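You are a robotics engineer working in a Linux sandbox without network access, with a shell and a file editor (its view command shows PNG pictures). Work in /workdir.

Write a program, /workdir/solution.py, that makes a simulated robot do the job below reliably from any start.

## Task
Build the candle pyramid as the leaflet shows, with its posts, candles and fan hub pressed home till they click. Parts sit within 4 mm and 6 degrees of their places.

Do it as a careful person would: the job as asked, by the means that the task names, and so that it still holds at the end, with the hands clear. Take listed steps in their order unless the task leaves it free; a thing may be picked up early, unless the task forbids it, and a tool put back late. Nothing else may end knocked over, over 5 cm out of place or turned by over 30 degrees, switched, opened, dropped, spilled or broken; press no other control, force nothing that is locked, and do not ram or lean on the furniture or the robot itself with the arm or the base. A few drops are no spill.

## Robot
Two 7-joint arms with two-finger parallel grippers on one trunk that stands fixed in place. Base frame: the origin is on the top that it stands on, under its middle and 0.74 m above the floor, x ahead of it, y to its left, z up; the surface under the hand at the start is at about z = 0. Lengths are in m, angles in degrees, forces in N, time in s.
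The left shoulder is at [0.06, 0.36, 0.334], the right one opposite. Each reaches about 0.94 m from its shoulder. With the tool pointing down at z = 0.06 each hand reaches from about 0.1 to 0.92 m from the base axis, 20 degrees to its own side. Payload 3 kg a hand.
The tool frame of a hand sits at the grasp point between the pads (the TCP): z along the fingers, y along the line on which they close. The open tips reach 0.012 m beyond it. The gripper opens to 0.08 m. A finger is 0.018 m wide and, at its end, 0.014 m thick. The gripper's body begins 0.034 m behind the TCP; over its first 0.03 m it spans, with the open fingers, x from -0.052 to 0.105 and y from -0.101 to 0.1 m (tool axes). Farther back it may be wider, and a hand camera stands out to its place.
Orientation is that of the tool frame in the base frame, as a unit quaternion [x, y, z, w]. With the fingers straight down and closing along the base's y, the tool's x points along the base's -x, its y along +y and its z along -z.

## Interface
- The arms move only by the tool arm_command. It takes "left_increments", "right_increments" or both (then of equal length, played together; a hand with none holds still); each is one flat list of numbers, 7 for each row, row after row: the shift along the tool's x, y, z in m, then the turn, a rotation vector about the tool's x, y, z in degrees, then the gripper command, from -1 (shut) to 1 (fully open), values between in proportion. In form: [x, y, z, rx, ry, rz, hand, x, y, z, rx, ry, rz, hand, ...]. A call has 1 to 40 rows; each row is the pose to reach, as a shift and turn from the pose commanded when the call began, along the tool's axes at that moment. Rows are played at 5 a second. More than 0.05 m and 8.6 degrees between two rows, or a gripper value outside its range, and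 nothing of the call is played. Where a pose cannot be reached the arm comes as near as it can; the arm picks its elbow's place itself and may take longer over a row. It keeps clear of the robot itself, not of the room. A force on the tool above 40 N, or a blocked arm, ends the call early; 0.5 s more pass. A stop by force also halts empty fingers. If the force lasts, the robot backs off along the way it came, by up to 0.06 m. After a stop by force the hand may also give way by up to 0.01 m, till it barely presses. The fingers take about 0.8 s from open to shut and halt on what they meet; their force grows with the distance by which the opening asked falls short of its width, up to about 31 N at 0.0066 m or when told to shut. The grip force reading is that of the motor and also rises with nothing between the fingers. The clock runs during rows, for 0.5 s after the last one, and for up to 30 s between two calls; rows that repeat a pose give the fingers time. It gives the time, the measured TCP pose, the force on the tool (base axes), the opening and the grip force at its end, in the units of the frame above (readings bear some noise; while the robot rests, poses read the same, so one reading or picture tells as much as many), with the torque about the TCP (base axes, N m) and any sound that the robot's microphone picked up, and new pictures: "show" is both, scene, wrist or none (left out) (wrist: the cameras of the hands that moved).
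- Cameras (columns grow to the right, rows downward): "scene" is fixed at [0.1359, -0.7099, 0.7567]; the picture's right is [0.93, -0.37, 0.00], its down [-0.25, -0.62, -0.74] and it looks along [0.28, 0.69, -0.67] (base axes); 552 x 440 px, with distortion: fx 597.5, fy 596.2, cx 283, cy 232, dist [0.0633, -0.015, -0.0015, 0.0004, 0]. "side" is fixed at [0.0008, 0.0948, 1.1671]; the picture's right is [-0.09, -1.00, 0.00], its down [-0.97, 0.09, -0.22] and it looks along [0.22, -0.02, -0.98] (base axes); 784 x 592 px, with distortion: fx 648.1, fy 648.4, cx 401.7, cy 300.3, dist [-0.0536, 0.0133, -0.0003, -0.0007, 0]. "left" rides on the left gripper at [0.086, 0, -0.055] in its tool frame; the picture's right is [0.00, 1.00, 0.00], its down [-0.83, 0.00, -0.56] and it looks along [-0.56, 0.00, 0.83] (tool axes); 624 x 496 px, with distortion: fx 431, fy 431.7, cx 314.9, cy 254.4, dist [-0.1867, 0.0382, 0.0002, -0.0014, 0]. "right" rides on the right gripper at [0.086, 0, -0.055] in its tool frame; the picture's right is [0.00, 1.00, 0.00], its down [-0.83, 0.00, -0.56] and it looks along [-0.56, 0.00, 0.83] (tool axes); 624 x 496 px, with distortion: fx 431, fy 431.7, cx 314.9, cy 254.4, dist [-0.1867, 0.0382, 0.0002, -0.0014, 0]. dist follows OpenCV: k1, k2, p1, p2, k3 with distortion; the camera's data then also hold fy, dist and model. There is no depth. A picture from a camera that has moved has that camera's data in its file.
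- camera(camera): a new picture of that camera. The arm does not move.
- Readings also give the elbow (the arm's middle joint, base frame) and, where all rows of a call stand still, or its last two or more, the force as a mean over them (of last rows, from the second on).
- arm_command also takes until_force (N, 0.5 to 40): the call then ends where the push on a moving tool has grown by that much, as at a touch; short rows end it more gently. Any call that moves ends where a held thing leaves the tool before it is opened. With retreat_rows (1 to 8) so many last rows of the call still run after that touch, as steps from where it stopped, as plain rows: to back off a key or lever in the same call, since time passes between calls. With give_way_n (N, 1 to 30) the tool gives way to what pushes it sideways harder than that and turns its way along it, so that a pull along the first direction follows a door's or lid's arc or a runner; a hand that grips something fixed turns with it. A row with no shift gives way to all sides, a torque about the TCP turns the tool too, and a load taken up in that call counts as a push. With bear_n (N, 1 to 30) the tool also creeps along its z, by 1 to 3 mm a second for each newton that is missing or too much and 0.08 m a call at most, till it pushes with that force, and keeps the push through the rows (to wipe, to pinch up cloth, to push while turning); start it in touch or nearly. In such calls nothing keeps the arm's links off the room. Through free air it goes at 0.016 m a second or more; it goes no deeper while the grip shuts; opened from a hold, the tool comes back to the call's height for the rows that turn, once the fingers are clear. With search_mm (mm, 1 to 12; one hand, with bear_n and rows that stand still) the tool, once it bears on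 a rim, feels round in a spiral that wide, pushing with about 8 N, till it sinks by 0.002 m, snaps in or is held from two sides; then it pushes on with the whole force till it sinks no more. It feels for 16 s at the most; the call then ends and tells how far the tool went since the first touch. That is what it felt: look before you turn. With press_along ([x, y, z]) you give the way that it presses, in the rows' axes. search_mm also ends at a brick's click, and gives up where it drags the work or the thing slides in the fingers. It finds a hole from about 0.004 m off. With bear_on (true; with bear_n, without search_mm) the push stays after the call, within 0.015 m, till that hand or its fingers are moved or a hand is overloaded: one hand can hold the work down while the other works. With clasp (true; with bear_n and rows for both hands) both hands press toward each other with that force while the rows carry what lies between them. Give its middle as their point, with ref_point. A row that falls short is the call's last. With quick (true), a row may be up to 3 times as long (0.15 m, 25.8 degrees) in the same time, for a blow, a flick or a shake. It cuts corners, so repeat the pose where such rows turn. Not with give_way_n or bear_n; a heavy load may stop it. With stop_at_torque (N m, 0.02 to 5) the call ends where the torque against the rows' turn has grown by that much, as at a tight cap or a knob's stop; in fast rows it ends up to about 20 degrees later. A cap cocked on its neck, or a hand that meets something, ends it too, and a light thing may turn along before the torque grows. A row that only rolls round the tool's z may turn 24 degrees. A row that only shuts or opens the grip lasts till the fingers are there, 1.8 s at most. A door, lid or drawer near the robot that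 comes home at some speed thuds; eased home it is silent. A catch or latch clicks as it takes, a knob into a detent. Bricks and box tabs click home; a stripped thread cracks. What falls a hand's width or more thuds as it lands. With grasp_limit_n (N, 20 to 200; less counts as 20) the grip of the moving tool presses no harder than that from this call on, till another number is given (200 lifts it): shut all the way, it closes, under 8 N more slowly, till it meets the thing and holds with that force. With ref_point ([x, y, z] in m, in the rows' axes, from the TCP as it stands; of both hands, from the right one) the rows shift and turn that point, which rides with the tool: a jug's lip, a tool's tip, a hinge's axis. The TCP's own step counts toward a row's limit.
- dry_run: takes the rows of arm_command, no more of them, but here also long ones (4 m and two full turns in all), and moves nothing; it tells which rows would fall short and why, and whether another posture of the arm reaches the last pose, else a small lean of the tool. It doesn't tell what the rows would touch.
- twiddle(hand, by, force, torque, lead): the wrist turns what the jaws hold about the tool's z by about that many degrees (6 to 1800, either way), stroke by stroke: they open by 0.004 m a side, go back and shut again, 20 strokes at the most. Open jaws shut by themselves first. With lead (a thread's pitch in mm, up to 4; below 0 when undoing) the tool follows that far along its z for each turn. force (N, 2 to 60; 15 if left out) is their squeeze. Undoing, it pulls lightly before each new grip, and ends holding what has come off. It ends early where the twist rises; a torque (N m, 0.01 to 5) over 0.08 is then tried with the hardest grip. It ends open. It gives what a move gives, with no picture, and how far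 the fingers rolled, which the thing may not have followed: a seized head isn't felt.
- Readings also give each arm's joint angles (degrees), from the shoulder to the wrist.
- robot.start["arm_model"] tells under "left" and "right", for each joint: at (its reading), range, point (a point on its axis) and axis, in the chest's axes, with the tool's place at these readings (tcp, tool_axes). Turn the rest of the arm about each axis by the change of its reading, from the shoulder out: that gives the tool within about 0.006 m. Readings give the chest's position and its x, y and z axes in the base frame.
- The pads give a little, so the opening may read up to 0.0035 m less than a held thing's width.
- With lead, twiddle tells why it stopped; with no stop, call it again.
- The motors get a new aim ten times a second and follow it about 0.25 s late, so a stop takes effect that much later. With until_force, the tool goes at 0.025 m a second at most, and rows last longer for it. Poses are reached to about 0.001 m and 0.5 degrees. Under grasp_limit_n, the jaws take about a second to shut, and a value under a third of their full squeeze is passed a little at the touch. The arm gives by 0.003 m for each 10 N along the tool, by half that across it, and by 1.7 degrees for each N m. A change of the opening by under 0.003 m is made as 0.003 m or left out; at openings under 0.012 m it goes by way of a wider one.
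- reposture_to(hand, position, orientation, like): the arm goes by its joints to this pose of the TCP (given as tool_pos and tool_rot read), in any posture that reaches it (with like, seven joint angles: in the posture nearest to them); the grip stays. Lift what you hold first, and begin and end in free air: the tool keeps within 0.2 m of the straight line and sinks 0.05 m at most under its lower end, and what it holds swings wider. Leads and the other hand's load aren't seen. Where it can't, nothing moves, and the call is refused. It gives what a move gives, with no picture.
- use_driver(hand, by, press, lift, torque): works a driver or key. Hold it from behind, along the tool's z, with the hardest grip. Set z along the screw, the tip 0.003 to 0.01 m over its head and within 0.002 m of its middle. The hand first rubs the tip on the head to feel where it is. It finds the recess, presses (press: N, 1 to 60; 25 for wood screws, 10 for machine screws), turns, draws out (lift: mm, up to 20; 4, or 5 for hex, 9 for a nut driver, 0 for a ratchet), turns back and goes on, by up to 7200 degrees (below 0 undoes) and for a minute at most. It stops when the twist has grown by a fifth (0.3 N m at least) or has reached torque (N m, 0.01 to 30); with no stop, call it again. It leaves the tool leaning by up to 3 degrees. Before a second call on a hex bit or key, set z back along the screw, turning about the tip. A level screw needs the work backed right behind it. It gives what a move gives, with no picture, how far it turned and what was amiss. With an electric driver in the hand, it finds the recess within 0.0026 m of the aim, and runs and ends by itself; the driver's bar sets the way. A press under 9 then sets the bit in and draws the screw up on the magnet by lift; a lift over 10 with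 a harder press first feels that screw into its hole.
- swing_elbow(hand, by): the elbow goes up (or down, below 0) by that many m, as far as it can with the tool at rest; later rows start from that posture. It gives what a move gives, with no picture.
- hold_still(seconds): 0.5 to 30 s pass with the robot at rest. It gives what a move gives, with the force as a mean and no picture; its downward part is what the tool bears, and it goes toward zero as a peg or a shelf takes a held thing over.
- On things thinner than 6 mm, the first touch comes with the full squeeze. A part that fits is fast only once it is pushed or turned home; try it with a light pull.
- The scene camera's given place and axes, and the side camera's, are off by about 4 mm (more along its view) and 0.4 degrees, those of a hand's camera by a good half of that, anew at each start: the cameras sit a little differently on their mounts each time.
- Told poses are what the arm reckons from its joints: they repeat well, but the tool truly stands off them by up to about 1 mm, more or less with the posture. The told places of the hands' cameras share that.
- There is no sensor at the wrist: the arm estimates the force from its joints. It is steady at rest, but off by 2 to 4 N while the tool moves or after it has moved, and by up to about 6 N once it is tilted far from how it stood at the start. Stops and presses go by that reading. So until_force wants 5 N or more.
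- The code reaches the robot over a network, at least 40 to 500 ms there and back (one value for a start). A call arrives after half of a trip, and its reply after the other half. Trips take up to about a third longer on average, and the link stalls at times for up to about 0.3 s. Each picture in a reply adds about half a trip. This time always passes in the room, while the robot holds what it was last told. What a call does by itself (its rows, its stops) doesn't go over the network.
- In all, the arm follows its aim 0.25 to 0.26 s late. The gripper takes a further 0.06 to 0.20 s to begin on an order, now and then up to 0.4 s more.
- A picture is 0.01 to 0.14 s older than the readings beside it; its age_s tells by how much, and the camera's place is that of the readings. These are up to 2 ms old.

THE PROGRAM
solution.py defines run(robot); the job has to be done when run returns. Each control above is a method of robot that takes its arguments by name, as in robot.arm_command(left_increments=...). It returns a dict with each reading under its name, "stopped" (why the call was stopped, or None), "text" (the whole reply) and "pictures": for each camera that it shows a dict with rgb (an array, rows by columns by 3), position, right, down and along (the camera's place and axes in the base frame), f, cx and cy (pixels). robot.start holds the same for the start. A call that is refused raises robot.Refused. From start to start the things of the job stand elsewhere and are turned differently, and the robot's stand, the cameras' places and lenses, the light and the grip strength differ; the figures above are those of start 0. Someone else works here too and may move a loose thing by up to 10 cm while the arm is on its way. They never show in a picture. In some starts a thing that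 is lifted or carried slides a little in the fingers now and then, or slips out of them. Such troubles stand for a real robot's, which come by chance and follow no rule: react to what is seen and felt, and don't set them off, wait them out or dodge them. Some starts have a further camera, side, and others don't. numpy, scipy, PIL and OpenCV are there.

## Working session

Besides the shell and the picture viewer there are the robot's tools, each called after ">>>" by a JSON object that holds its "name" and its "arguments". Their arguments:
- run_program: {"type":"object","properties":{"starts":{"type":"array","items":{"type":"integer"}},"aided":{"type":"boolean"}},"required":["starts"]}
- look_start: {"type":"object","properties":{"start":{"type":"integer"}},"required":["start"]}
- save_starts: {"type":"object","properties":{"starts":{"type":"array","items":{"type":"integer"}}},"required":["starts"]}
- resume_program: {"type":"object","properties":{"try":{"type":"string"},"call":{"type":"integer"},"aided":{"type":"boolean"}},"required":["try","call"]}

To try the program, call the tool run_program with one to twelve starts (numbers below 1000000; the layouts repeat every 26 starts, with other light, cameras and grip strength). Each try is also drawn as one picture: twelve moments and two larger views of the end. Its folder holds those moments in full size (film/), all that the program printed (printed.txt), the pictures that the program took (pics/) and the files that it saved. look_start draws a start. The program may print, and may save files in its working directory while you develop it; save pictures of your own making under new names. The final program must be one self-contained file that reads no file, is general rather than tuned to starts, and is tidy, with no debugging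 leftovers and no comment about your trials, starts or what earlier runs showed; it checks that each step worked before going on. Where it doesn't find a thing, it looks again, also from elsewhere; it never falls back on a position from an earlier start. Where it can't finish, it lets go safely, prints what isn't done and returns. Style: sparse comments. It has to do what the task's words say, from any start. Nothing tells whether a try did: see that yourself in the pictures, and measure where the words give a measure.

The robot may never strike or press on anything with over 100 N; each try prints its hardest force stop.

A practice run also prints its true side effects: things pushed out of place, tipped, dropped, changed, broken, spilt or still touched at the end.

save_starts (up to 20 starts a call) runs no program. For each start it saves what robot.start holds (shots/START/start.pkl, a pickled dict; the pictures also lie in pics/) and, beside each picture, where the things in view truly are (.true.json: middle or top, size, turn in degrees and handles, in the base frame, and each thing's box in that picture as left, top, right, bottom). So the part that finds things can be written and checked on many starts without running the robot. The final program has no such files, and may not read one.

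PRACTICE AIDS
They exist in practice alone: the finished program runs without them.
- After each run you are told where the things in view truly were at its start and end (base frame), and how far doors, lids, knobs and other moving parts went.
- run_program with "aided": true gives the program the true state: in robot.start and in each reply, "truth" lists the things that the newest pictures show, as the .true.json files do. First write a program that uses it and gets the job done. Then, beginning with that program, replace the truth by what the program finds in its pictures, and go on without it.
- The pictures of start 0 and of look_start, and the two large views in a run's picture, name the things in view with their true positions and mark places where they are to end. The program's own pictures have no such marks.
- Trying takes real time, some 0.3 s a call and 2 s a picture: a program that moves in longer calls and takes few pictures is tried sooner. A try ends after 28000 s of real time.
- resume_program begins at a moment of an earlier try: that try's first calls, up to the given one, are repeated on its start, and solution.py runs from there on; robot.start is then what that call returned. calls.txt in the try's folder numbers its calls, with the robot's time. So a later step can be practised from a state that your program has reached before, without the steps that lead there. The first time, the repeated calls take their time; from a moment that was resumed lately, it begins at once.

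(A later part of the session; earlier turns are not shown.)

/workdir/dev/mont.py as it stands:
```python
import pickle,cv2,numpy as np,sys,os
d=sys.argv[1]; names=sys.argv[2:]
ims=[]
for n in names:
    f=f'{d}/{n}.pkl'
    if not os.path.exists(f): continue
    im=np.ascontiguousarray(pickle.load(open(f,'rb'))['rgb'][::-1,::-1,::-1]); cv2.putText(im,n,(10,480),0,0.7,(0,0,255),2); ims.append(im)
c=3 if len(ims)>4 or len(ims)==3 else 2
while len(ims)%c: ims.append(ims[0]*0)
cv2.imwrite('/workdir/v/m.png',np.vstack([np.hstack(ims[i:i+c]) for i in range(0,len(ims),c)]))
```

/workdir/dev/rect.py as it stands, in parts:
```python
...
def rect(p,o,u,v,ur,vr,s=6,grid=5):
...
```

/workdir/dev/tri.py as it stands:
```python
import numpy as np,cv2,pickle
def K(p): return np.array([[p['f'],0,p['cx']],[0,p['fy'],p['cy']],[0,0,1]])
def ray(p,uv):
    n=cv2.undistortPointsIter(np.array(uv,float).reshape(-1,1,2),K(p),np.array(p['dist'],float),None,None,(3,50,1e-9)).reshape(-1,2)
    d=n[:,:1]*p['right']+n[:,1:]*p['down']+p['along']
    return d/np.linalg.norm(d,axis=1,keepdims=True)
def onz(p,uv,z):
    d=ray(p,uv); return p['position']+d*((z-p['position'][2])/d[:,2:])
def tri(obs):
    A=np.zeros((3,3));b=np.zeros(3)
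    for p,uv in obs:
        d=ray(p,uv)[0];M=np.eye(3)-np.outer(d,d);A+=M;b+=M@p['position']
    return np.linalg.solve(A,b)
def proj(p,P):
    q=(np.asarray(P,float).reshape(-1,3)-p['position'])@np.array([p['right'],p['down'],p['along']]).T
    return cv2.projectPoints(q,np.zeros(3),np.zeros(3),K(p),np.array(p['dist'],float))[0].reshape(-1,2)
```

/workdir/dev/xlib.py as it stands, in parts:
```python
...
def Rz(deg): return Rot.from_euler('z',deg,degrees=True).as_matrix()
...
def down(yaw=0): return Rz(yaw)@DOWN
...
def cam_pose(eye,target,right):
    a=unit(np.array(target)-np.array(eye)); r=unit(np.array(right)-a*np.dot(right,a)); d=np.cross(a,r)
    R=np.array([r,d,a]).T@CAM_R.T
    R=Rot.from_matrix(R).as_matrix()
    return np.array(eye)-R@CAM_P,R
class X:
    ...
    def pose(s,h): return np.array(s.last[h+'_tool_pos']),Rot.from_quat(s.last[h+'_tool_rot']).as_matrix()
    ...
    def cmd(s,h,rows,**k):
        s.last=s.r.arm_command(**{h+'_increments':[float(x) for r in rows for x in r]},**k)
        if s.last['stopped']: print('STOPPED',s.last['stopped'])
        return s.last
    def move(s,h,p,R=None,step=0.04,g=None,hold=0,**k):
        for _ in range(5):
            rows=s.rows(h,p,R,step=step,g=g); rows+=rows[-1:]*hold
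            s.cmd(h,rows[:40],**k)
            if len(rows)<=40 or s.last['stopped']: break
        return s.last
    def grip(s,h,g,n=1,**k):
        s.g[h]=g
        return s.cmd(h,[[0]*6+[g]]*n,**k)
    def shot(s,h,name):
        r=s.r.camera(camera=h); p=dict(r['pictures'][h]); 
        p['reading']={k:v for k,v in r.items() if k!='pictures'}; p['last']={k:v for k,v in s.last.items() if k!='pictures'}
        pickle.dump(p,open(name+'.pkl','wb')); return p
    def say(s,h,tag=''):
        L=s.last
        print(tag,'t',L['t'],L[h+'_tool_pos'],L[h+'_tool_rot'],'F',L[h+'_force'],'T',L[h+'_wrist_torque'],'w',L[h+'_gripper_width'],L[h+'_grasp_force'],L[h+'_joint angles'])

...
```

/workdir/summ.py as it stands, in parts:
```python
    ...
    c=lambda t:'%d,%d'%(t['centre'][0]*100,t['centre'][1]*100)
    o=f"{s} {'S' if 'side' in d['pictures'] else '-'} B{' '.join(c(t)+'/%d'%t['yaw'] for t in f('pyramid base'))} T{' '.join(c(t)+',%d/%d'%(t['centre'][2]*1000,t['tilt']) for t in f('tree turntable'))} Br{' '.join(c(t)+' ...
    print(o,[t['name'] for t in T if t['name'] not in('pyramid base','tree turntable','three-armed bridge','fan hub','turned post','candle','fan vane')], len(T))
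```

View /workdir/v/m.png

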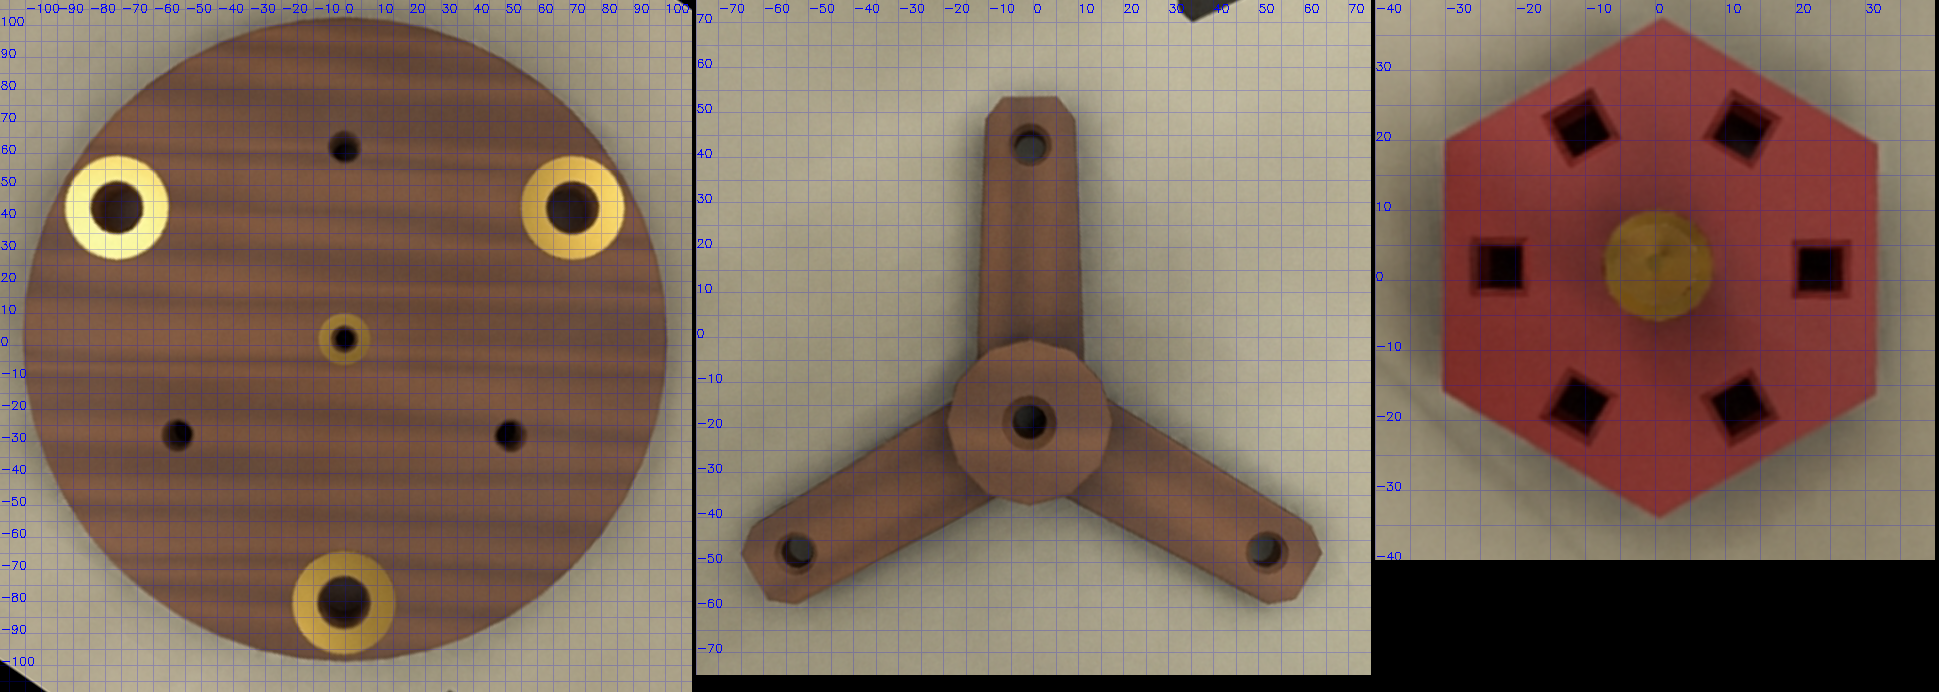

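```bash
cd /workdir
cat > dev/e3.py <<'E'
def G(w): return w/0.04-1
def look(x,h,tgt,az,el,dist,flip=0):
    a,e=np.radians([az,el]); d=np.array([np.cos(a)*np.cos(e),np.sin(a)*np.cos(e),-np.sin(e)])
    right=np.array([-np.sin(a),np.cos(a),0])*(-1 if flip else 1)
    return cam_pose(np.array(tgt)-d*dist,tgt,right)
def extra(x):
    print('   |',' / '.join(l for l in x.last['text'].split('\n') if not l.startswith(('left_','right_','chest','t:')) and 'joints allow' not in l), '| keys', [k for k in x.last if not k.startswith(('left','right','chest')) and k not in('t','text','stopped','pictures','truth')])
def rep(x,h,p,R,like=None):
    k={} if like is None else {'like':[float(v) for v in like]}
    x.last=x.r.reposture_to(hand=h,position=[float(v) for v in p],orientation=[float(v) for v in Rot.from_matrix(R).as_quat()],**k); x.say(h,'rep'); extra(x)
def truth(x,names):
    r=x.r.camera(camera='side')
    for t in r['truth'] if isinstance(r['truth'],list) else r['truth']['things']:
        if t['name'] in names: print('   TRUE',t['name'],t['centre'],t['yaw'],t['tilt'])
def run(robot):
    x=X(robot); L='left'; Rr='right'
    B=np.array([0.364,0.036,0.022]); yb=-6
    x.move(L,(0.4,0.45,0.35))
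    for h in (Rr,L):
        for k,(az,el) in enumerate([(0,89),(70,80),(-70,80),(0,56),(40,65),(-40,65)]):
            az+= 30 if h==Rr else -30
            rep(x,h,*look(x,h,B,az,el,0.3 if el>60 else 0.33),like=robot.start[h+'_joint angles']); x.shot(h,f'cal{h}{k}')
        if h==Rr: rep(x,h,(0.35,-0.35,0.35),down(30))
    # turntable
    x.move(L,np.r_[x.pose(L)[0][:2],0.3])
    x.move(L,(0.454,0.251,0.3),down(0),g=G(0.03)); x.move(L,(0.454,0.251,0.19),step=0.02); x.say(L,'at'); x.shot(L,'tt_pre')
    x.grip(L,-1); x.say(L,'shut'); extra(x); x.shot(L,'tt_shut')
    x.move(L,(0.454,0.251,0.23),step=0.01); x.say(L,'lift');x.move(L,(0.454,0.251,0.38))
    x.move(L,(B[0],B[1],0.38)); 
    rep(x,Rr,*look(x,Rr,(B[0],B[1],0.25),85,0,0.3)); x.shot(Rr,'tt_side')
    x.move(Rr,*look(x,Rr,(B[0],B[1],0.19),85,0,0.22)); x.shot(Rr,'tt_side2')
    x.move(Rr,*look(x,Rr,(B[0],B[1],0.1),85,15,0.32))
    x.move(L,(B[0],B[1],0.214)); x.shot(L,'tt_over')
    x.move(L,(B[0],B[1],0.18),step=0.002,until_force=8); x.say(L,'in'); extra(x)
    x.shot(Rr,'tt_in'); truth(x,['tree turntable','pyramid base'])
    x.grip(L,G(0.02)); x.say(L,'open'); x.move(L,(B[0],B[1],0.3)); x.shot(Rr,'tt_free'); truth(x,['tree turntable'])
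    for i,(P,a) in enumerate([((0.378,0.195),90),((0.374,0.245),210),((0.37,0.295),330)]):
        H=B+Rz(yb+a)@[0.06,0,0]
        yaw={90:-96,210:24,330:-120}[a]
        x.move(L,(*P,0.3),down(4-90),g=G(0.035)); x.move(L,(*P,0.14),step=0.02); x.grip(L,-1); x.say(L,'shut'); x.shot(L,f'p{i}_shut')
        x.move(L,(*P,0.17),step=0.01); x.say(L,'lift'); x.move(L,(*P,0.36))
        if i==2: yaw=-216+0
        try: rep(x,L,(*H[:2],0.38),down(yaw),like=robot.start[L+'_joint angles'])
        except robot.Refused as e: print('refused',e); return
        if i==0:
            x.move(Rr,*look(x,Rr,(H[0],H[1],0.32),85,0,0.27)); x.shot(Rr,'p_side'); x.move(Rr,*look(x,Rr,(B[0],B[1],0.1),85,15,0.36))
        x.move(L,(*H[:2],0.158)); x.shot(L,f'p{i}_over')
        x.move(L,(*H[:2],0.13),step=0.002,until_force=8); x.say(L,'in'); extra(x)
        x.cmd(L,[[0]*6+[-1]]*5,bear_n=25,search_mm=4); x.say(L,'search'); extra(x)
        x.shot(Rr,f'p{i}_in')
        x.grip(L,G(0.03)); x.say(L,'open'); x.move(L,(*H[:2],0.32)); truth(x,['turned post','pyramid base'])
E
cat dev/xlib.py dev/e3.py > solution.py
```

```text
(no output)
```

>>> {"name": "run_program", "arguments": {"starts": [8], "aided": true}}

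```text
start 8: the program ran to its end; ended at 159 s after 89 calls; force stops 0; side effects: cp post0 is still touched; picture: runs/005_start8/film.png
truly, at the start (base frame, m): pyramid base middle [0.364, 0.036, 0.011], turned -6.0 degrees; tree turntable middle [0.454, 0.251, 0.104], turned -66.0 degrees; three-armed bridge middle [0.353, 0.464, 0.011], turned -28.0 degrees; fan vane middle [0.315, -0.213, 0.03], turned 90.0 degrees; fan vane middle [0.385, -0.213, 0.03], turned 90.0 degrees; fan vane middle [0.158, -0.126, 0.008], turned 87.0 degrees; fan vane middle [0.31, -0.364, 0.008], turned -146.0 degrees; fan vane middle [0.477, -0.19, 0.008], turned -165.0 degrees; fan vane middle [0.41, -0.404, 0.008], turned 90.0 degrees; turned post middle [0.37, 0.295, 0.085], turned -86.0 degrees; turned post middle [0.374, 0.245, 0.085], turned -86.0 degrees; turned post middle [0.378, 0.195, 0.085], turned -86.0 degrees; candle middle [0.321, 0.291, 0.049], turned -86.0 degrees; candle middle [0.324, 0.241, 0.049], turned -86.0 degrees; candle middle [0.328, 0.191, 0.049], turned -86.0 degrees; fan hub middle [0.239, -0.167, 0.027], turned -84.0 degrees
truly, at the end (base frame, m): pyramid base middle [0.364, 0.036, 0.011], turned -6.0 degrees; tree turntable middle [0.364, 0.036, 0.104], turned -65.0 degrees; three-armed bridge middle [0.353, 0.464, 0.011], turned -28.0 degrees; fan vane middle [0.315, -0.213, 0.03], turned 90.0 degrees; fan vane middle [0.385, -0.213, 0.03], turned 90.0 degrees; fan vane middle [0.158, -0.126, 0.008], turned 87.0 degrees; fan vane middle [0.31, -0.364, 0.008], turned -146.0 degrees; fan vane middle [0.477, -0.19, 0.008], turned -165.0 degrees; fan vane middle [0.41, -0.404, 0.008], turned 90.0 degrees; turned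 post middle [0.371, 0.294, 0.305], turned -86.0 degrees; turned post middle [0.309, 0.012, 0.086], turned 35.0 degrees; turned post middle [0.371, 0.095, 0.086], turned -87.0 degrees; candle middle [0.321, 0.291, 0.049], turned -86.0 degrees; candle middle [0.324, 0.241, 0.049], turned -86.0 degrees; candle middle [0.328, 0.191, 0.049], turned -86.0 degrees; fan hub middle [0.239, -0.167, 0.027], turned -84.0 degrees
 went since the first touch']
open t 108.0 [0.3711, 0.0944, 0.1401] [0.749, 0.663, -0.001, -0.001] F [-0.7, -0.5, -0.8] T [0.15, 0.05, 0.07] w 0.0301 0.0 [56.4, -1.6, -16.1, 154.6, -0.8, 27.1, -56.0]
   TRUE pyramid base [0.364, 0.036, 0.011] -6.0 0
   TRUE turned post [0.37, 0.295, 0.085] -86.0 0
   TRUE turned post [0.374, 0.245, 0.085] -86.0 0
   TRUE turned post [0.371, 0.095, 0.086] -87.0 0
shut t 115.0 [0.3744, 0.2456, 0.1401] [0.681, 0.732, 0.001, 0.002] F [-0.3, -0.4, 0.8] T [0.08, 0.15, 0.15] w 0.0143 36.0 [42.6, -14.1, -26.5, 167.8, -14.8, 25.4, -55.7]
lift t 116.6 [0.374, 0.2453, 0.1699] [0.681, 0.732, 0.001, 0.001] F [0.1, 0.0, -2.0] T [0.08, 0.07, 0.07] w 0.0143 35.5 [43.1, -21.1, -27.2, 167.1, -17.7, 32.9, -53.5]
rep t 121.8 [0.3095, 0.0111, 0.3798] [-0.207, 0.978, 0.0, 0.002] F [0.6, -0.1, -0.6] T [-0.01, 0.21, 0.17] w 0.0143 35.9 [2.2, -33.3, 44.7, 134.1, 23.7, 72.4, 58.2]
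   |  | keys []
STOPPED stopped in row 11 (left hand): the force on the tool changed by as much as was asked; the commanded pose now lies on the row's line, as far along as the tool got
in t 126.8 [0.3088, 0.0117, 0.1415] [-0.207, 0.978, 0.0, 0.0] F [-1.8, -0.3, 0.2] T [0.11, -0.05, 0.21] w 0.0143 36.3 [-15.6, 2.3, 69.3, 151.2, -4.6, 28.0, 81.7]
   | stopped in row 11 (left hand): the force on the tool changed by as much as was asked; the commanded pose now lies on the row's line, as far along as the tool got | keys ['stopped in row 11 (left hand)']
search t 143.9 [0.3086, 0.0099, 0.1398] [-0.204, 0.979, 0.002, 0.003] F [-1.0, 0.8, 8.3] T [0.15, 0.0, 0.02] w 0.0143 36.2 [-13.5, 3.5, 67.1, 150.8, -7.7, 28.2, 83.8]
   | the left tool went since the first touch: [-0.0003, -0.0011, -0.0015] | keys ['the left tool went since the first touch']
open t 145.7 [0.3087, 0.0099, 0.1399] [-0.204, 0.979, 0.003, 0.002] F [-0.7, -0.2, -0.4] T [0.15, 0.02, 0.06] w 0.0301 0.1 [-13.5, 3.5, 67.1, 150.7, -7.6, 28.3, 83.7]
   TRUE pyramid base [0.364, 0.036, 0.011] -6.0 0
   TRUE turned post [0.37, 0.295, 0.085] -86.0 0
   TRUE turned post [0.309, 0.012, 0.086] 35.0 0
   TRUE turned post [0.371, 0.095, 0.086] -87.0 0
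shut t 155.7 [0.3701, 0.2951, 0.1397] [0.681, 0.733, 0.002, 0.001] F [-0.3, -0.1, 1.1] T [-0.13, -0.03, 0.1] w 0.0143 36.0 [15.8, -16.1, -5.0, 171.3, -3.8, 24.5, -71.3]
lift t 157.5 [0.3696, 0.2953, 0.1699] [0.681, 0.733, 0.003, 0.002] F [-1.5, 0.6, -1.1] T [-0.03, -0.08, 0.0] w 0.0143 36.0 [15.7, -23.1, -4.8, 170.8, -3.9, 32.0, -71.2]
refused it found no way there; nothing moved
```

```bash
cd /workdir; grep -v "keys \[\]" runs/005_start8/printed.txt | cut -c1-230 | sed -n '1,3p;14,34p'; python3 dev/mont.py runs/005_start8 tt_shut tt_side tt_side2 tt_over p0_shut p_side p0_over p0_in p1_over
```

```text
rep t 5.6 [0.3959, 0.0538, 0.2286] [-0.248, 0.926, -0.076, -0.275] F [2.5, 1.1, -2.6] T [-0.07, 0.33, -0.16] w 0.0801 0.0 [45.2, 23.2, 2.5, 100.5, 8.4, 88.4, 15.2]
rep t 7.9 [0.3635, 0.0388, 0.2326] [0.75, -0.627, 0.16, 0.136] F [-0.7, 1.0, -2.4] T [-0.19, -0.08, -0.08] w 0.0801 0.1 [18.3, 12.3, 41.6, 119.8, -24.3, 72.4, -27.7]
rep t 11.9 [0.3666, 0.0337, 0.2315] [0.334, 0.919, 0.072, -0.197] F [-0.8, -0.5, -1.3] T [0.13, 0.09, -0.06] w 0.0801 0.1 [41.9, 1.4, 3.8, 133.5, 31.3, 51.6, 64.5]
at t 44.3 [0.4545, 0.2508, 0.1907] [0.002, 1.0, 0.003, -0.004] F [-0.7, 0.3, 0.1] T [0.0, -0.01, 0.27] w 0.0301 0.0 [22.3, -9.6, -7.1, 153.3, -2.3, 36.7, 17.0]
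shut t 45.8 [0.4544, 0.2508, 0.1908] [0.002, 1.0, 0.002, -0.003] F [-0.6, 0.0, 0.2] T [-0.01, -0.02, 0.27] w 0.0056 36.0 [22.3, -9.6, -7.1, 153.3, -2.2, 36.6, 16.9]
lift t 47.6 [0.4537, 0.2511, 0.2299] [0.002, 1.0, 0.003, -0.003] F [-1.6, 1.2, -1.7] T [-0.08, -0.19, 0.13] w 0.0056 36.1 [21.9, -15.0, -6.6, 151.6, -2.8, 43.7, 17.3]
rep t 55.1 [0.3455, -0.1695, 0.2896] [-0.596, 0.653, 0.316, 0.345] F [-1.3, -0.3, -0.1] T [0.21, 0.13, -0.05] w 0.0801 0.1 [-8.3, -43.3, 20.8, 170.4, 80.2, 69.1, -122.0]
STOPPED stopped in row 15 (left hand): the force on the tool changed by as much as was asked; the commanded pose now lies on the row's line, as far along as the tool got
in t 64.2 [0.3649, 0.0357, 0.1909] [0.002, 1.0, 0.002, -0.003] F [-3.0, -1.7, -0.5] T [0.18, -0.02, 0.01] w 0.0056 36.6 [31.6, -4.0, 15.3, 146.7, 1.9, 37.6, 45.1]
   | stopped in row 15 (left hand): the force on the tool changed by as much as was asked; the commanded pose now lies on the row's line, as far along as the tool got | keys ['stopped in row 15 (left hand)']
   TRUE pyramid base [0.364, 0.036, 0.011] -6.0 0
   TRUE tree turntable [0.365, 0.036, 0.104] -65.0 0
open t 66.6 [0.364, 0.0352, 0.1908] [0.002, 1.0, 0.002, -0.003] F [-1.1, 0.3, 0.3] T [0.08, 0.09, 0.01] w 0.0196 0.0 [31.6, -4.1, 15.4, 146.8, 1.9, 37.5, 45.3]
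   TRUE tree turntable [0.364, 0.036, 0.104] -65.0 0
shut t 75.3 [0.3782, 0.1954, 0.1405] [0.681, 0.732, 0.001, 0.001] F [-1.2, -0.2, 1.1] T [-0.03, 0.04, 0.05] w 0.0143 35.8 [38.2, -9.3, -12.0, 163.8, -4.6, 25.4, -55.2]
lift t 76.9 [0.3779, 0.1953, 0.1698] [0.681, 0.732, 0.0, 0.0] F [0.8, -0.4, -1.1] T [0.1, 0.27, 0.04] w 0.0143 35.8 [37.5, -15.2, -11.3, 163.2, -5.7, 31.8, -54.4]
rep t 80.0 [0.3703, 0.0953, 0.3796] [0.744, 0.668, -0.002, 0.0] F [-0.8, 0.7, -1.8] T [-0.06, 0.09, 0.16] w 0.0143 36.6 [58.0, -27.6, -15.5, 138.3, -7.4, 68.6, -49.2]
STOPPED stopped in row 13 (left hand): the force on the tool changed by as much as was asked; the commanded pose now lies on the row's line, as far along as the tool got
in t 89.2 [0.371, 0.0952, 0.1418] [0.743, 0.669, 0.001, -0.001] F [-1.0, 1.4, 2.3] T [-0.11, -0.06, -0.04] w 0.0143 36.0 [57.8, -2.0, -17.6, 154.7, -1.7, 27.3, -54.3]
   | stopped in row 13 (left hand): the force on the tool changed by as much as was asked; the commanded pose now lies on the row's line, as far along as the tool got | keys ['stopped in row 13 (left hand)']
search t 106.2 [0.3713, 0.0944, 0.1401] [0.749, 0.663, 0.002, 0.001] F [0.8, 1.4, 6.5] T [0.21, 0.18, -0.03] w 0.0143 35.8 [56.4, -1.6, -16.1, 154.7, -1.3, 26.8, -55.5]
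   | the left tool went since the first touch: [0.0001, -0.0006, -0.0016] | keys ['the left tool went since the first touch']
open t 108.0 [0.3711, 0.0944, 0.1401] [0.749, 0.663, -0.001, -0.001] F [-0.7, -0.5, -0.8] T [0.15, 0.05, 0.07] w 0.0301 0.0 [56.4, -1.6, -16.1, 154.6, -0.8, 27.1, -56.0]
   TRUE pyramid base [0.364, 0.036, 0.011] -6.0 0
```

View /workdir/v/m.png

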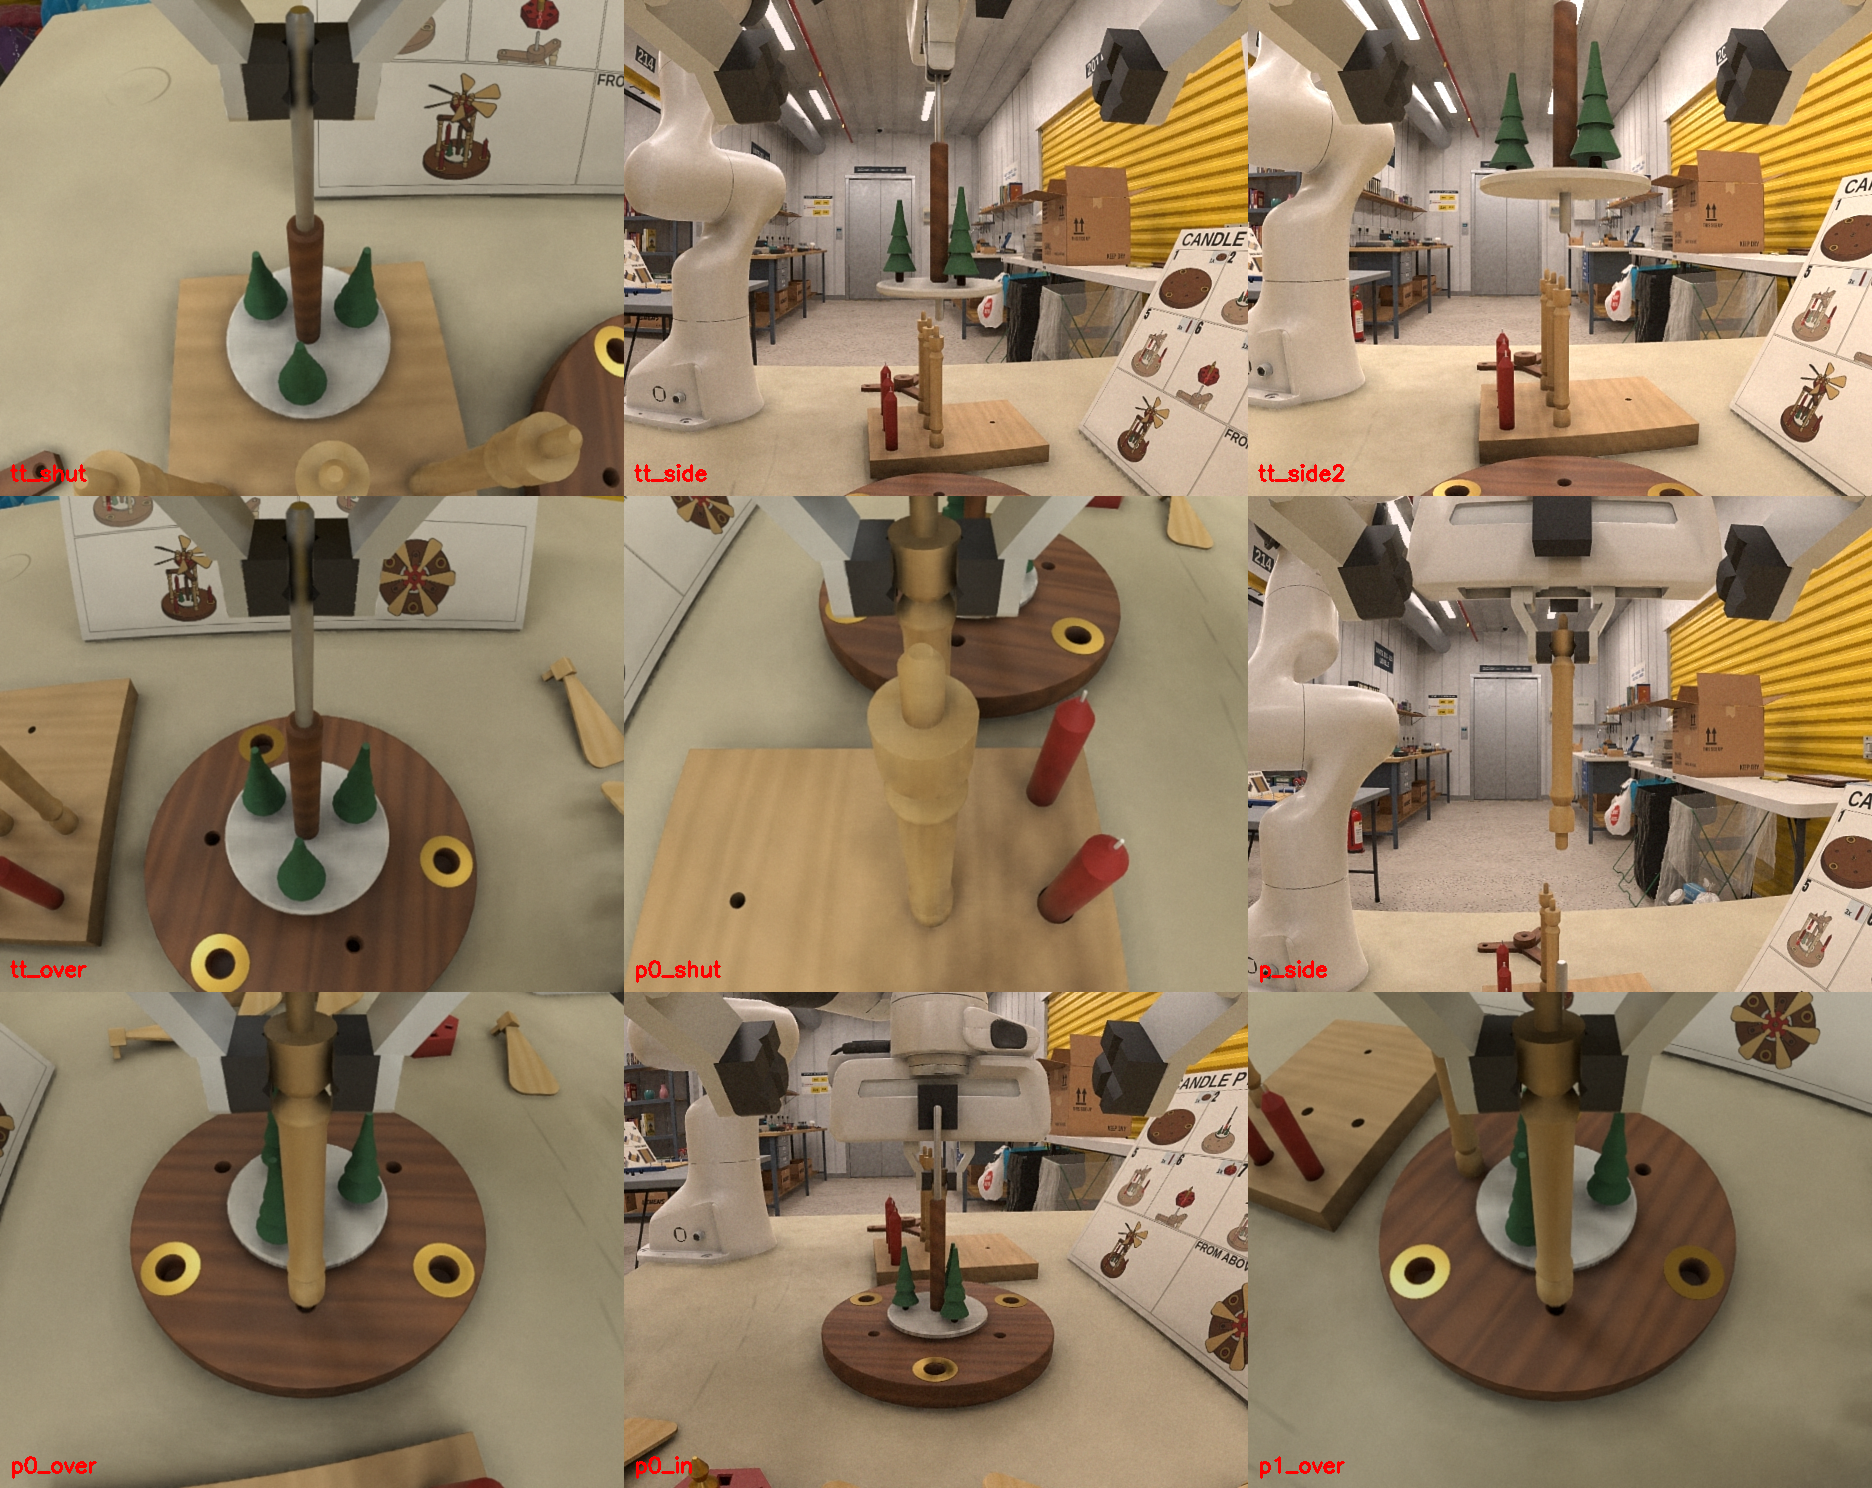

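```bash
cd /workdir && tail -4 runs/005_start8/calls.txt | cut -c1-200; ls -la --time-style=full-iso runs/005_start8/ | sed -n '2,5p'; sed -n '1,/^def run/p' dev/e3.py | sed '$d' >> dev/xlib.py; cat > dev/e4.py <<'E'
def Ry(d): return Rot.from_euler('y',d,degrees=True).as_matrix()
def Rx(d): return Rot.from_euler('x',d,degrees=True).as_matrix()
def run(robot):
    x=X(robot); L='left'; Rr='right'; x.g[L]=-1
    print(robot.start.keys())
    x.last=robot.hold_still(seconds=0.5)
    B=np.array([0.364,0.036,0.022]); yb=-6
    H=B+Rz(yb+330)@[0.06,0,0]
    x.move(Rr,*look(x,Rr,(B[0],B[1],0.1),85,15,0.42))
    x.move(L,(*H[:2],0.38),down(30)); x.move(L,(*H[:2],0.38),down(144)); x.say(L,'over')
    x.move(L,(*H[:2],0.158)); x.move(L,(*H[:2],0.13),step=0.002,until_force=8); x.say(L,'in')
    p=x.pose(L)[0]
    for k in range(9):
        x.cmd(L,[[0,0,0.001,0,0,0,-1]]*3); x.say(L,'press'); extra(x)
    x.cmd(L,[[0,0,-0.006,0,0,0,-1]]*3); x.say(L,'back')
    x.cmd(L,[[0,0,-0.003,0,0,0,-1]]*3); x.say(L,'pull');extra(x)
    x.grip(L,G(0.03)); x.move(L,(*H[:2],0.32)); truth(x,['turned post'])
    for a,yaw in ((210,24),(90,-96)):
        H=B+Rz(yb+a)@[0.06,0,0]
        x.move(L,(*H[:2],0.32),down(yaw)); x.move(L,(*H[:2],0.141)); x.grip(L,-1)
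        if a==210: x.cmd(L,[[0,0,0.002*k,0,0,0,-1] for k in range(1,8)],until_force=28)
        else: x.cmd(L,[[0]*6+[-1]]*10,bear_n=28)
        x.say(L,'press'); extra(x)
        x.grip(L,G(0.03)); x.say(L,'open'); x.move(L,(*H[:2],0.32))
    truth(x,['turned post','tree turntable','pyramid base'])
    c=np.array([0.353,0.464,0])+Rz(-28)@[0,-0.0145,0]
    x.move(L,c+[0,0,0.3],down(-28),g=G(0.055)); x.move(L,c+[0,0,0.08]); x.shot(L,'br_pre'); x.move(L,c+[0,0,0.0215],step=0.01); x.say(L,'at'); x.grip(L,-1); x.say(L,'shut'); x.shot(L,'br_shut')
    x.move(L,c+[0,0,0.27]); x.move(L,(*B[:2],0.27),down(-6)); x.move(L,(*B[:2],0.232)); x.shot(L,'br_over')
    x.move(Rr,*look(x,Rr,(B[0],B[1],0.19),85,0,0.25));x.shot(Rr,'br_side')
    x.move(L,(*B[:2],0.185),step=0.004,until_force=8); x.say(L,'in1'); x.shot(L,'br_over2')
    x.move(L,(*B[:2],0.16),step=0.002,until_force=8); x.say(L,'in2'); extra(x); x.shot(Rr,'br_in')
    x.grip(L,G(0.055)); x.move(L,(*B[:2],0.32)); truth(x,['three-armed bridge','tree turntable'])
    P=np.array([0.328,0.191,0.066]); H=B+Rz(yb+150)@[0.082,0,0]; R=down(-36)@Ry(-30); 
    x.move(L,P+[0,0,0.26],down(0)@Ry(-30),g=G(0.03)); x.move(L,P,step=0.02); x.say(L,'at'); x.grip(L,-1); x.say(L,'shut'); x.shot(L,'c_shut')
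    x.move(L,P+[0,0,0.22]); x.move(L,(*H[:2],0.29),R); x.move(L,(*H[:2],0.085),step=0.02); x.say(L,'over'); x.shot(L,'c_over')
    x.move(L,(*H[:2],0.055),step=0.002,until_force=8); x.say(L,'in'); extra(x)
    x.move(L,x.pose(L)[0]-[0,0,0.012],step=0.001,until_force=22); x.say(L,'press'); extra(x); x.shot(L,'c_in')
    x.grip(L,G(0.03)); x.say(L,'open'); x.move(L,(*H[:2],0.32)); truth(x,['candle']); x.move(L,(0.4,0.4,0.33),down(-30))
    c=np.array([0.239,-0.167,0])
    x.move(Rr,(0.35,-0.25,0.35)); rep(x,Rr,c+[0,0,0.3],down(45),like=[45,-30,0,150,0,50,0])
    x.move(Rr,c+[0,0,0.1],g=G(0.035)); x.move(Rr,c+[0,0,0.031],step=0.02); x.say(Rr,'at'); x.grip(Rr,-1); x.say(Rr,'shut'); x.shot(Rr,'h_shut')
    x.move(Rr,c+[0,0,0.28]); x.move(Rr,(*B[:2],0.28)); 
    rep(x,L,*look(x,L,(B[0],B[1],0.25),-60,-15,0.22)); x.shot(L,'h_side')
    x.move(Rr,(*B[:2],0.245)); x.shot(Rr,'h_over')
    x.move(Rr,(*B[:2],0.2),step=0.002,until_force=8); x.say(Rr,'in'); extra(x)
    x.move(Rr,x.pose(Rr)[0]-[0,0,0.012],step=0.001,until_force=22); x.say(Rr,'press'); extra(x)
    x.move(L,*look(x,L,(B[0],B[1],0.2),-60,0,0.22)); x.shot(L,'h_in')
    x.grip(Rr,G(0.035)); x.say(Rr,'open'); x.move(Rr,(*B[:2],0.29)); x.shot(Rr,'h_free');  truth(x,['fan hub','tree turntable'])
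    x.move(L,*look(x,L,(B[0],B[1],0.3),-45,0,0.24)); x.shot(L,'fing_y')
    x.move(Rr,(*B[:2],0.29),down(135)); x.shot(L,'fing_x');x.move(L,*look(x,L,(B[0],B[1],0.29),-45,0,0.17)); x.shot(L,'fing_x2')
E
cat dev/xlib.py dev/e4.py > solution.py
```

```text
85 155.7 s arm_command
86 155.9 s camera
87 157.5 s arm_command
88 159.2 s arm_command
drwxr-xr-x 4 agent agent    4096 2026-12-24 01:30:57.256292663 +0000 .
drwxr-xr-x 5 agent agent    4096 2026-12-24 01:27:43.428301368 +0000 ..
-rw-r--r-- 1 agent agent  934946 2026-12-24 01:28:05.519113238 +0000 calleft0.pkl
-rw-r--r-- 1 agent agent  934951 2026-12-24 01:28:08.424672644 +0000 calleft1.pkl
```

>>> {"name": "resume_program", "arguments": {"try": "005_start8", "call": 88, "aided": true}}

```text
start 8: the program crashed; ended at 281 s after 76 calls; force stops 0; side effects: cp hub is still touched; picture: runs/006_start8/film.png
truly, at the start (base frame, m): pyramid base middle [0.364, 0.036, 0.011], turned -6.0 degrees; tree turntable middle [0.454, 0.251, 0.104], turned -66.0 degrees; three-armed bridge middle [0.353, 0.464, 0.011], turned -28.0 degrees; fan vane middle [0.315, -0.213, 0.03], turned 90.0 degrees; fan vane middle [0.385, -0.213, 0.03], turned 90.0 degrees; fan vane middle [0.158, -0.126, 0.008], turned 87.0 degrees; fan vane middle [0.31, -0.364, 0.008], turned -146.0 degrees; fan vane middle [0.477, -0.19, 0.008], turned -165.0 degrees; fan vane middle [0.41, -0.404, 0.008], turned 90.0 degrees; turned post middle [0.37, 0.295, 0.085], turned -86.0 degrees; turned post middle [0.374, 0.245, 0.085], turned -86.0 degrees; turned post middle [0.378, 0.195, 0.085], turned -86.0 degrees; candle middle [0.321, 0.291, 0.049], turned -86.0 degrees; candle middle [0.324, 0.241, 0.049], turned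 -86.0 degrees; candle middle [0.328, 0.191, 0.049], turned -86.0 degrees; fan hub middle [0.239, -0.167, 0.027], turned -84.0 degrees
truly, at the end (base frame, m): pyramid base middle [0.365, 0.036, 0.011], turned -6.0 degrees; tree turntable middle [0.365, 0.036, 0.104], turned -65.0 degrees; three-armed bridge middle [0.366, 0.05, 0.158], turned -6.0 degrees; fan vane middle [0.315, -0.213, 0.03], turned 90.0 degrees; fan vane middle [0.385, -0.213, 0.03], turned 90.0 degrees; fan vane middle [0.158, -0.126, 0.008], turned 87.0 degrees; fan vane middle [0.31, -0.364, 0.008], turned -146.0 degrees; fan vane middle [0.477, -0.19, 0.008], turned -165.0 degrees; fan vane middle [0.41, -0.404, 0.008], turned 90.0 degrees; turned post middle [0.413, 0.0, 0.085], turned 115.0 degrees; turned post middle [0.31, 0.012, 0.085], turned 35.0 degrees; turned post middle [0.371, 0.095, 0.085], turned -86.0 degrees; candle middle [0.321, 0.291, 0.049], turned -86.0 degrees; candle middle [0.324, 0.241, 0.049], turned -86.0 degrees; candle middle [0.328, 0.191, 0.049], turned -86.0 degrees; fan hub middle [0.364, 0.037, 0.275], turned -85.0 degrees
 [0.3289, 0.1912, 0.2663] [-0.001, 0.967, 0.0, 0.255] F [-0.4, 2.6, 0.4] T [-0.28, 0.07, 0.15] w 0.0 28.2 [-13.2, -98.6, 72.8, 173.8, 77.4, 71.0, -7.3]
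over t 252.4 [0.2979, 0.0849, 0.0846] [0.299, 0.918, -0.08, 0.25] F [-1.8, 0.2, 1.0] T [-0.05, 0.04, 0.32] w 0.0 27.5 [-16.4, -74.2, 110.8, 163.9, 130.0, 46.4, -49.7]
in t 256.4 [0.2972, 0.0847, 0.0553] [0.299, 0.918, -0.08, 0.249] F [-2.2, 0.0, 0.2] T [-0.07, -0.13, 0.32] w 0.0 27.9 [-19.1, -75.8, 116.6, 161.5, 136.0, 46.1, -51.3]
   |  | keys []
press t 259.5 [0.2969, 0.084, 0.0437] [0.299, 0.918, -0.08, 0.249] F [-0.9, 0.3, 1.4] T [0.01, 0.18, 0.13] w 0.0 28.3 [-20.2, -76.6, 118.7, 160.4, 138.2, 45.9, -51.8]
   |  | keys []
open t 261.0 [0.2969, 0.0839, 0.0438] [0.299, 0.918, -0.08, 0.249] F [-0.9, 0.3, 1.5] T [0.02, 0.18, 0.15] w 0.0301 0.0 [-20.2, -76.6, 118.7, 160.4, 138.2, 45.9, -51.8]
   TRUE candle [0.321, 0.291, 0.049] -86.0 0
   TRUE candle [0.324, 0.241, 0.049] -86.0 0
   TRUE candle [0.328, 0.191, 0.049] -86.0 0
rep t 271.6 [0.2392, -0.1668, 0.3002] [-0.381, 0.924, 0.001, 0.002] F [-0.3, -0.1, -1.1] T [0.06, 0.04, -0.12] w 0.0801 0.0 [46.2, -54.8, 0.9, 168.2, 0.8, 66.4, 1.6]
   |  | keys []
at t 275.5 [0.2392, -0.1662, 0.0308] [-0.382, 0.924, 0.0, 0.001] F [-0.3, 0.1, -1.2] T [0.03, -0.04, -0.02] w 0.0353 0.0 [-22.9, -66.6, 110.8, 167.8, 105.4, 62.7, -55.0]
shut t 276.7 [0.2391, -0.1663, 0.0308] [-0.382, 0.924, 0.0, 0.001] F [-0.4, 0.0, -1.3] T [0.05, -0.06, -0.03] w 0.0129 36.2 [-22.8, -66.6, 110.8, 167.8, 105.4, 62.7, -55.0]
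Traceback (most recent call last):
  File "solution.py", line 130, in run
    rep(x,L,*look(x,L,(B[0],B[1],0.25),-60,-15,0.22)); x.shot(L,'h_side')
    ~~~^^^^^^^^^^^^^^^^^^^^^^^^^^^^^^^^^^^^^^^^^^^^^^
  File "solution.py", line 83, in rep
    x.last=x.r.reposture_to(hand=h,position=[float(v) for v in p],orientation=[float(v) for v in Rot.from_matrix(R).as_quat()],**k); x.say(h,'rep'); extra(x)
           ~~~~~~~~~~~~~~~~^^^^^^^^^^^^^^^^^^^^^^^^^^^^^^^^^^^^^^^^^^^^^^^^^^^^^^^^^^^^^^^^^^^^^^^^^^^^^^^^^^^^^^^^^^^^^^^^^^^^^^^^
Refused: it found no way there; nothing moved
```

```bash
cd /workdir; grep -v "^   |  | keys \[\]" runs/006_start8/printed.txt | grep -v "^STOPPED" | sed -E 's/ T \[[^]]*\]//; s/; the commanded pose now lies on the row.s line, as far along as the tool got//' | cut -c1-330 | sed -n '1,52p' | awk '{ if ($1=="press"||$1=="back"||$1=="pull"||$1=="open") print $1,$3,$4,$5,$6,$11,$12,$13,$14,$16; else print}'
```

```text
dict_keys(['stopped', 'text', 't', 'left_tool_pos', 'left_tool_rot', 'left_force', 'left_wrist_torque', 'left_gripper_width', 'left_grasp_force', 'left_joint angles', 'left_elbow', 'right_tool_pos', 'right_tool_rot', 'right_force', 'right_wrist_torque', 'right_gripper_width', 'right_grasp_force', 'right_joint angles', 'right_elb
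over t 168.8 [0.4131, 0.0006, 0.3798] [0.841, -0.542, -0.002, 0.001] F [-0.7, 0.6, 0.6] w 0.0143 35.9 [-51.5, -62.6, 67.9, 117.1, 55.6, 95.3, 118.8]
in t 173.8 [0.4135, 0.0004, 0.1406] [0.841, -0.542, -0.002, 0.001] F [-1.7, 0.1, 0.6] w 0.0143 35.2 [-55.9, -54.5, 99.9, 131.0, 66.4, 61.1, 116.9]
press 175.1 [0.4126, 0.0006, 0.1406] F [-0.9, 1.0, 3.7] 0.0143
press 176.4 [0.4129, 0.0005, 0.1405] F [-1.9, -0.5, 6.4] 0.0143
press 177.6 [0.4131, 0.0005, 0.1403] F [-1.2, -0.1, 8.5] 0.0143
press 178.9 [0.4132, 0.0007, 0.1402] F [-2.0, -1.1, 9.2] 0.0143
press 180.2 [0.4132, 0.0001, 0.1402] F [-2.9, 1.6, 10.8] 0.0143
press 181.5 [0.413, -0.0004, 0.1396] F [-1.9, -1.2, 12.2] 0.0143
   | heard: snap | keys ['heard']
press 182.8 [0.4132, -0.0005, 0.1396] F [-2.9, -1.0, 14.6] 0.0143
press 184.0 [0.4133, -0.0006, 0.1395] F [-3.7, -0.6, 17.4] 0.0143
press 185.3 [0.4134, -0.0007, 0.1395] F [-4.4, -0.2, 20.0] 0.0143
back 186.6 [0.4131, -0.0005, 0.1395] F [-0.8, -1.2, 4.5] 0.0143
pull 187.9 [0.4127, -0.0001, 0.1396] F [1.4, -0.9, -2.6] 0.0143
   TRUE turned post [0.413, 0.001, 0.085] 115.0 0
   TRUE turned post [0.309, 0.012, 0.086] 35.0 0
   TRUE turned post [0.371, 0.096, 0.086] -87.0 0
press 199.2 [0.3095, 0.0109, 0.1401] F [-3.1, -0.4, 2.5] 0.014
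   | heard: snap / stopped in row 7 (left hand): the force on the tool changed by as much as was asked | keys ['heard', 'stopped in row 7 (left hand)']
open 200.2 [0.3096, 0.011, 0.1401] F [-1.2, -0.5, 1.4] 0.0301
press 211.7 [0.372, 0.0953, 0.1371] F [-6.2, 7.4, 27.7] 0.0143
   | heard: snap | keys ['heard']
open 214.1 [0.3717, 0.0961, 0.137] F [-0.9, 0.0, -0.1] 0.0301
   TRUE pyramid base [0.365, 0.036, 0.011] -6.0 0
   TRUE tree turntable [0.365, 0.036, 0.104] -65.0 0
   TRUE turned post [0.413, 0.0, 0.085] 115.0 0
   TRUE turned post [0.31, 0.012, 0.085] 35.0 0
   TRUE turned post [0.371, 0.095, 0.085] -86.0 0
at t 222.8 [0.3464, 0.4514, 0.0207] [0.242, 0.97, 0.001, -0.002] F [-1.2, 0.4, 0.1] w 0.0553 0.0 [-23.8, 16.5, -6.8, 165.0, -53.3, -2.1, -5.2]
shut t 224.1 [0.3463, 0.4515, 0.0207] [0.242, 0.97, 0.001, -0.002] F [-1.3, 0.5, 0.2] w 0.0329 36.0 [-23.9, 16.5, -6.8, 165.1, -53.2, -2.1, -5.2]
in1 t 236.1 [0.3644, 0.0354, 0.1845] [0.05, 0.999, 0.0, 0.0] F [-0.2, 1.6, -1.8] w 0.0329 35.9 [-38.6, -42.4, 87.0, 142.9, 54.8, 55.3, 2.7]
in2 t 239.2 [0.3645, 0.0358, 0.1695] [0.05, 0.999, 0.001, 0.001] F [-0.8, -0.3, 0.4] w 0.0329 36.0 [-40.7, -42.5, 90.1, 143.2, 56.8, 53.7, 1.6]
   | stopped in row 11 (left hand): the force on the tool changed by as much as was asked | keys ['stopped in row 11 (left hand)']
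   TRUE tree turntable [0.365, 0.036, 0.104] -65.0 0
   TRUE three-armed bridge [0.366, 0.05, 0.158] -6.0 0
at t 245.4 [0.3289, 0.1912, 0.2663] [-0.001, 0.967, 0.0, 0.256] F [-0.3, 2.6, 0.3] w 0.0297 0.0 [-13.2, -98.7, 72.8, 173.8, 77.4, 71.0, -7.3]
shut t 246.7 [0.3289, 0.1912, 0.2663] [-0.001, 0.967, 0.0, 0.255] F [-0.4, 2.6, 0.4] w 0.0 28.2 [-13.2, -98.6, 72.8, 173.8, 77.4, 71.0, -7.3]
over t 252.4 [0.2979, 0.0849, 0.0846] [0.299, 0.918, -0.08, 0.25] F [-1.8, 0.2, 1.0] w 0.0 27.5 [-16.4, -74.2, 110.8, 163.9, 130.0, 46.4, -49.7]
in t 256.4 [0.2972, 0.0847, 0.0553] [0.299, 0.918, -0.08, 0.249] F [-2.2, 0.0, 0.2] w 0.0 27.9 [-19.1, -75.8, 116.6, 161.5, 136.0, 46.1, -51.3]
press 259.5 [0.2969, 0.084, 0.0437] F [-0.9, 0.3, 1.4] 0.0
open 261.0 [0.2969, 0.0839, 0.0438] F [-0.9, 0.3, 1.5] 0.0301
   TRUE candle [0.321, 0.291, 0.049] -86.0 0
   TRUE candle [0.324, 0.241, 0.049] -86.0 0
   TRUE candle [0.328, 0.191, 0.049] -86.0 0
rep t 271.6 [0.2392, -0.1668, 0.3002] [-0.381, 0.924, 0.001, 0.002] F [-0.3, -0.1, -1.1] w 0.0801 0.0 [46.2, -54.8, 0.9, 168.2, 0.8, 66.4, 1.6]
at t 275.5 [0.2392, -0.1662, 0.0308] [-0.382, 0.924, 0.0, 0.001] F [-0.3, 0.1, -1.2] w 0.0353 0.0 [-22.9, -66.6, 110.8, 167.8, 105.4, 62.7, -55.0]
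shut t 276.7 [0.2391, -0.1663, 0.0308] [-0.382, 0.924, 0.0, 0.001] F [-0.4, 0.0, -1.3] w 0.0129 36.2 [-22.8, -66.6, 110.8, 167.8, 105.4, 62.7, -55.0]
Traceback (most recent call last):
```

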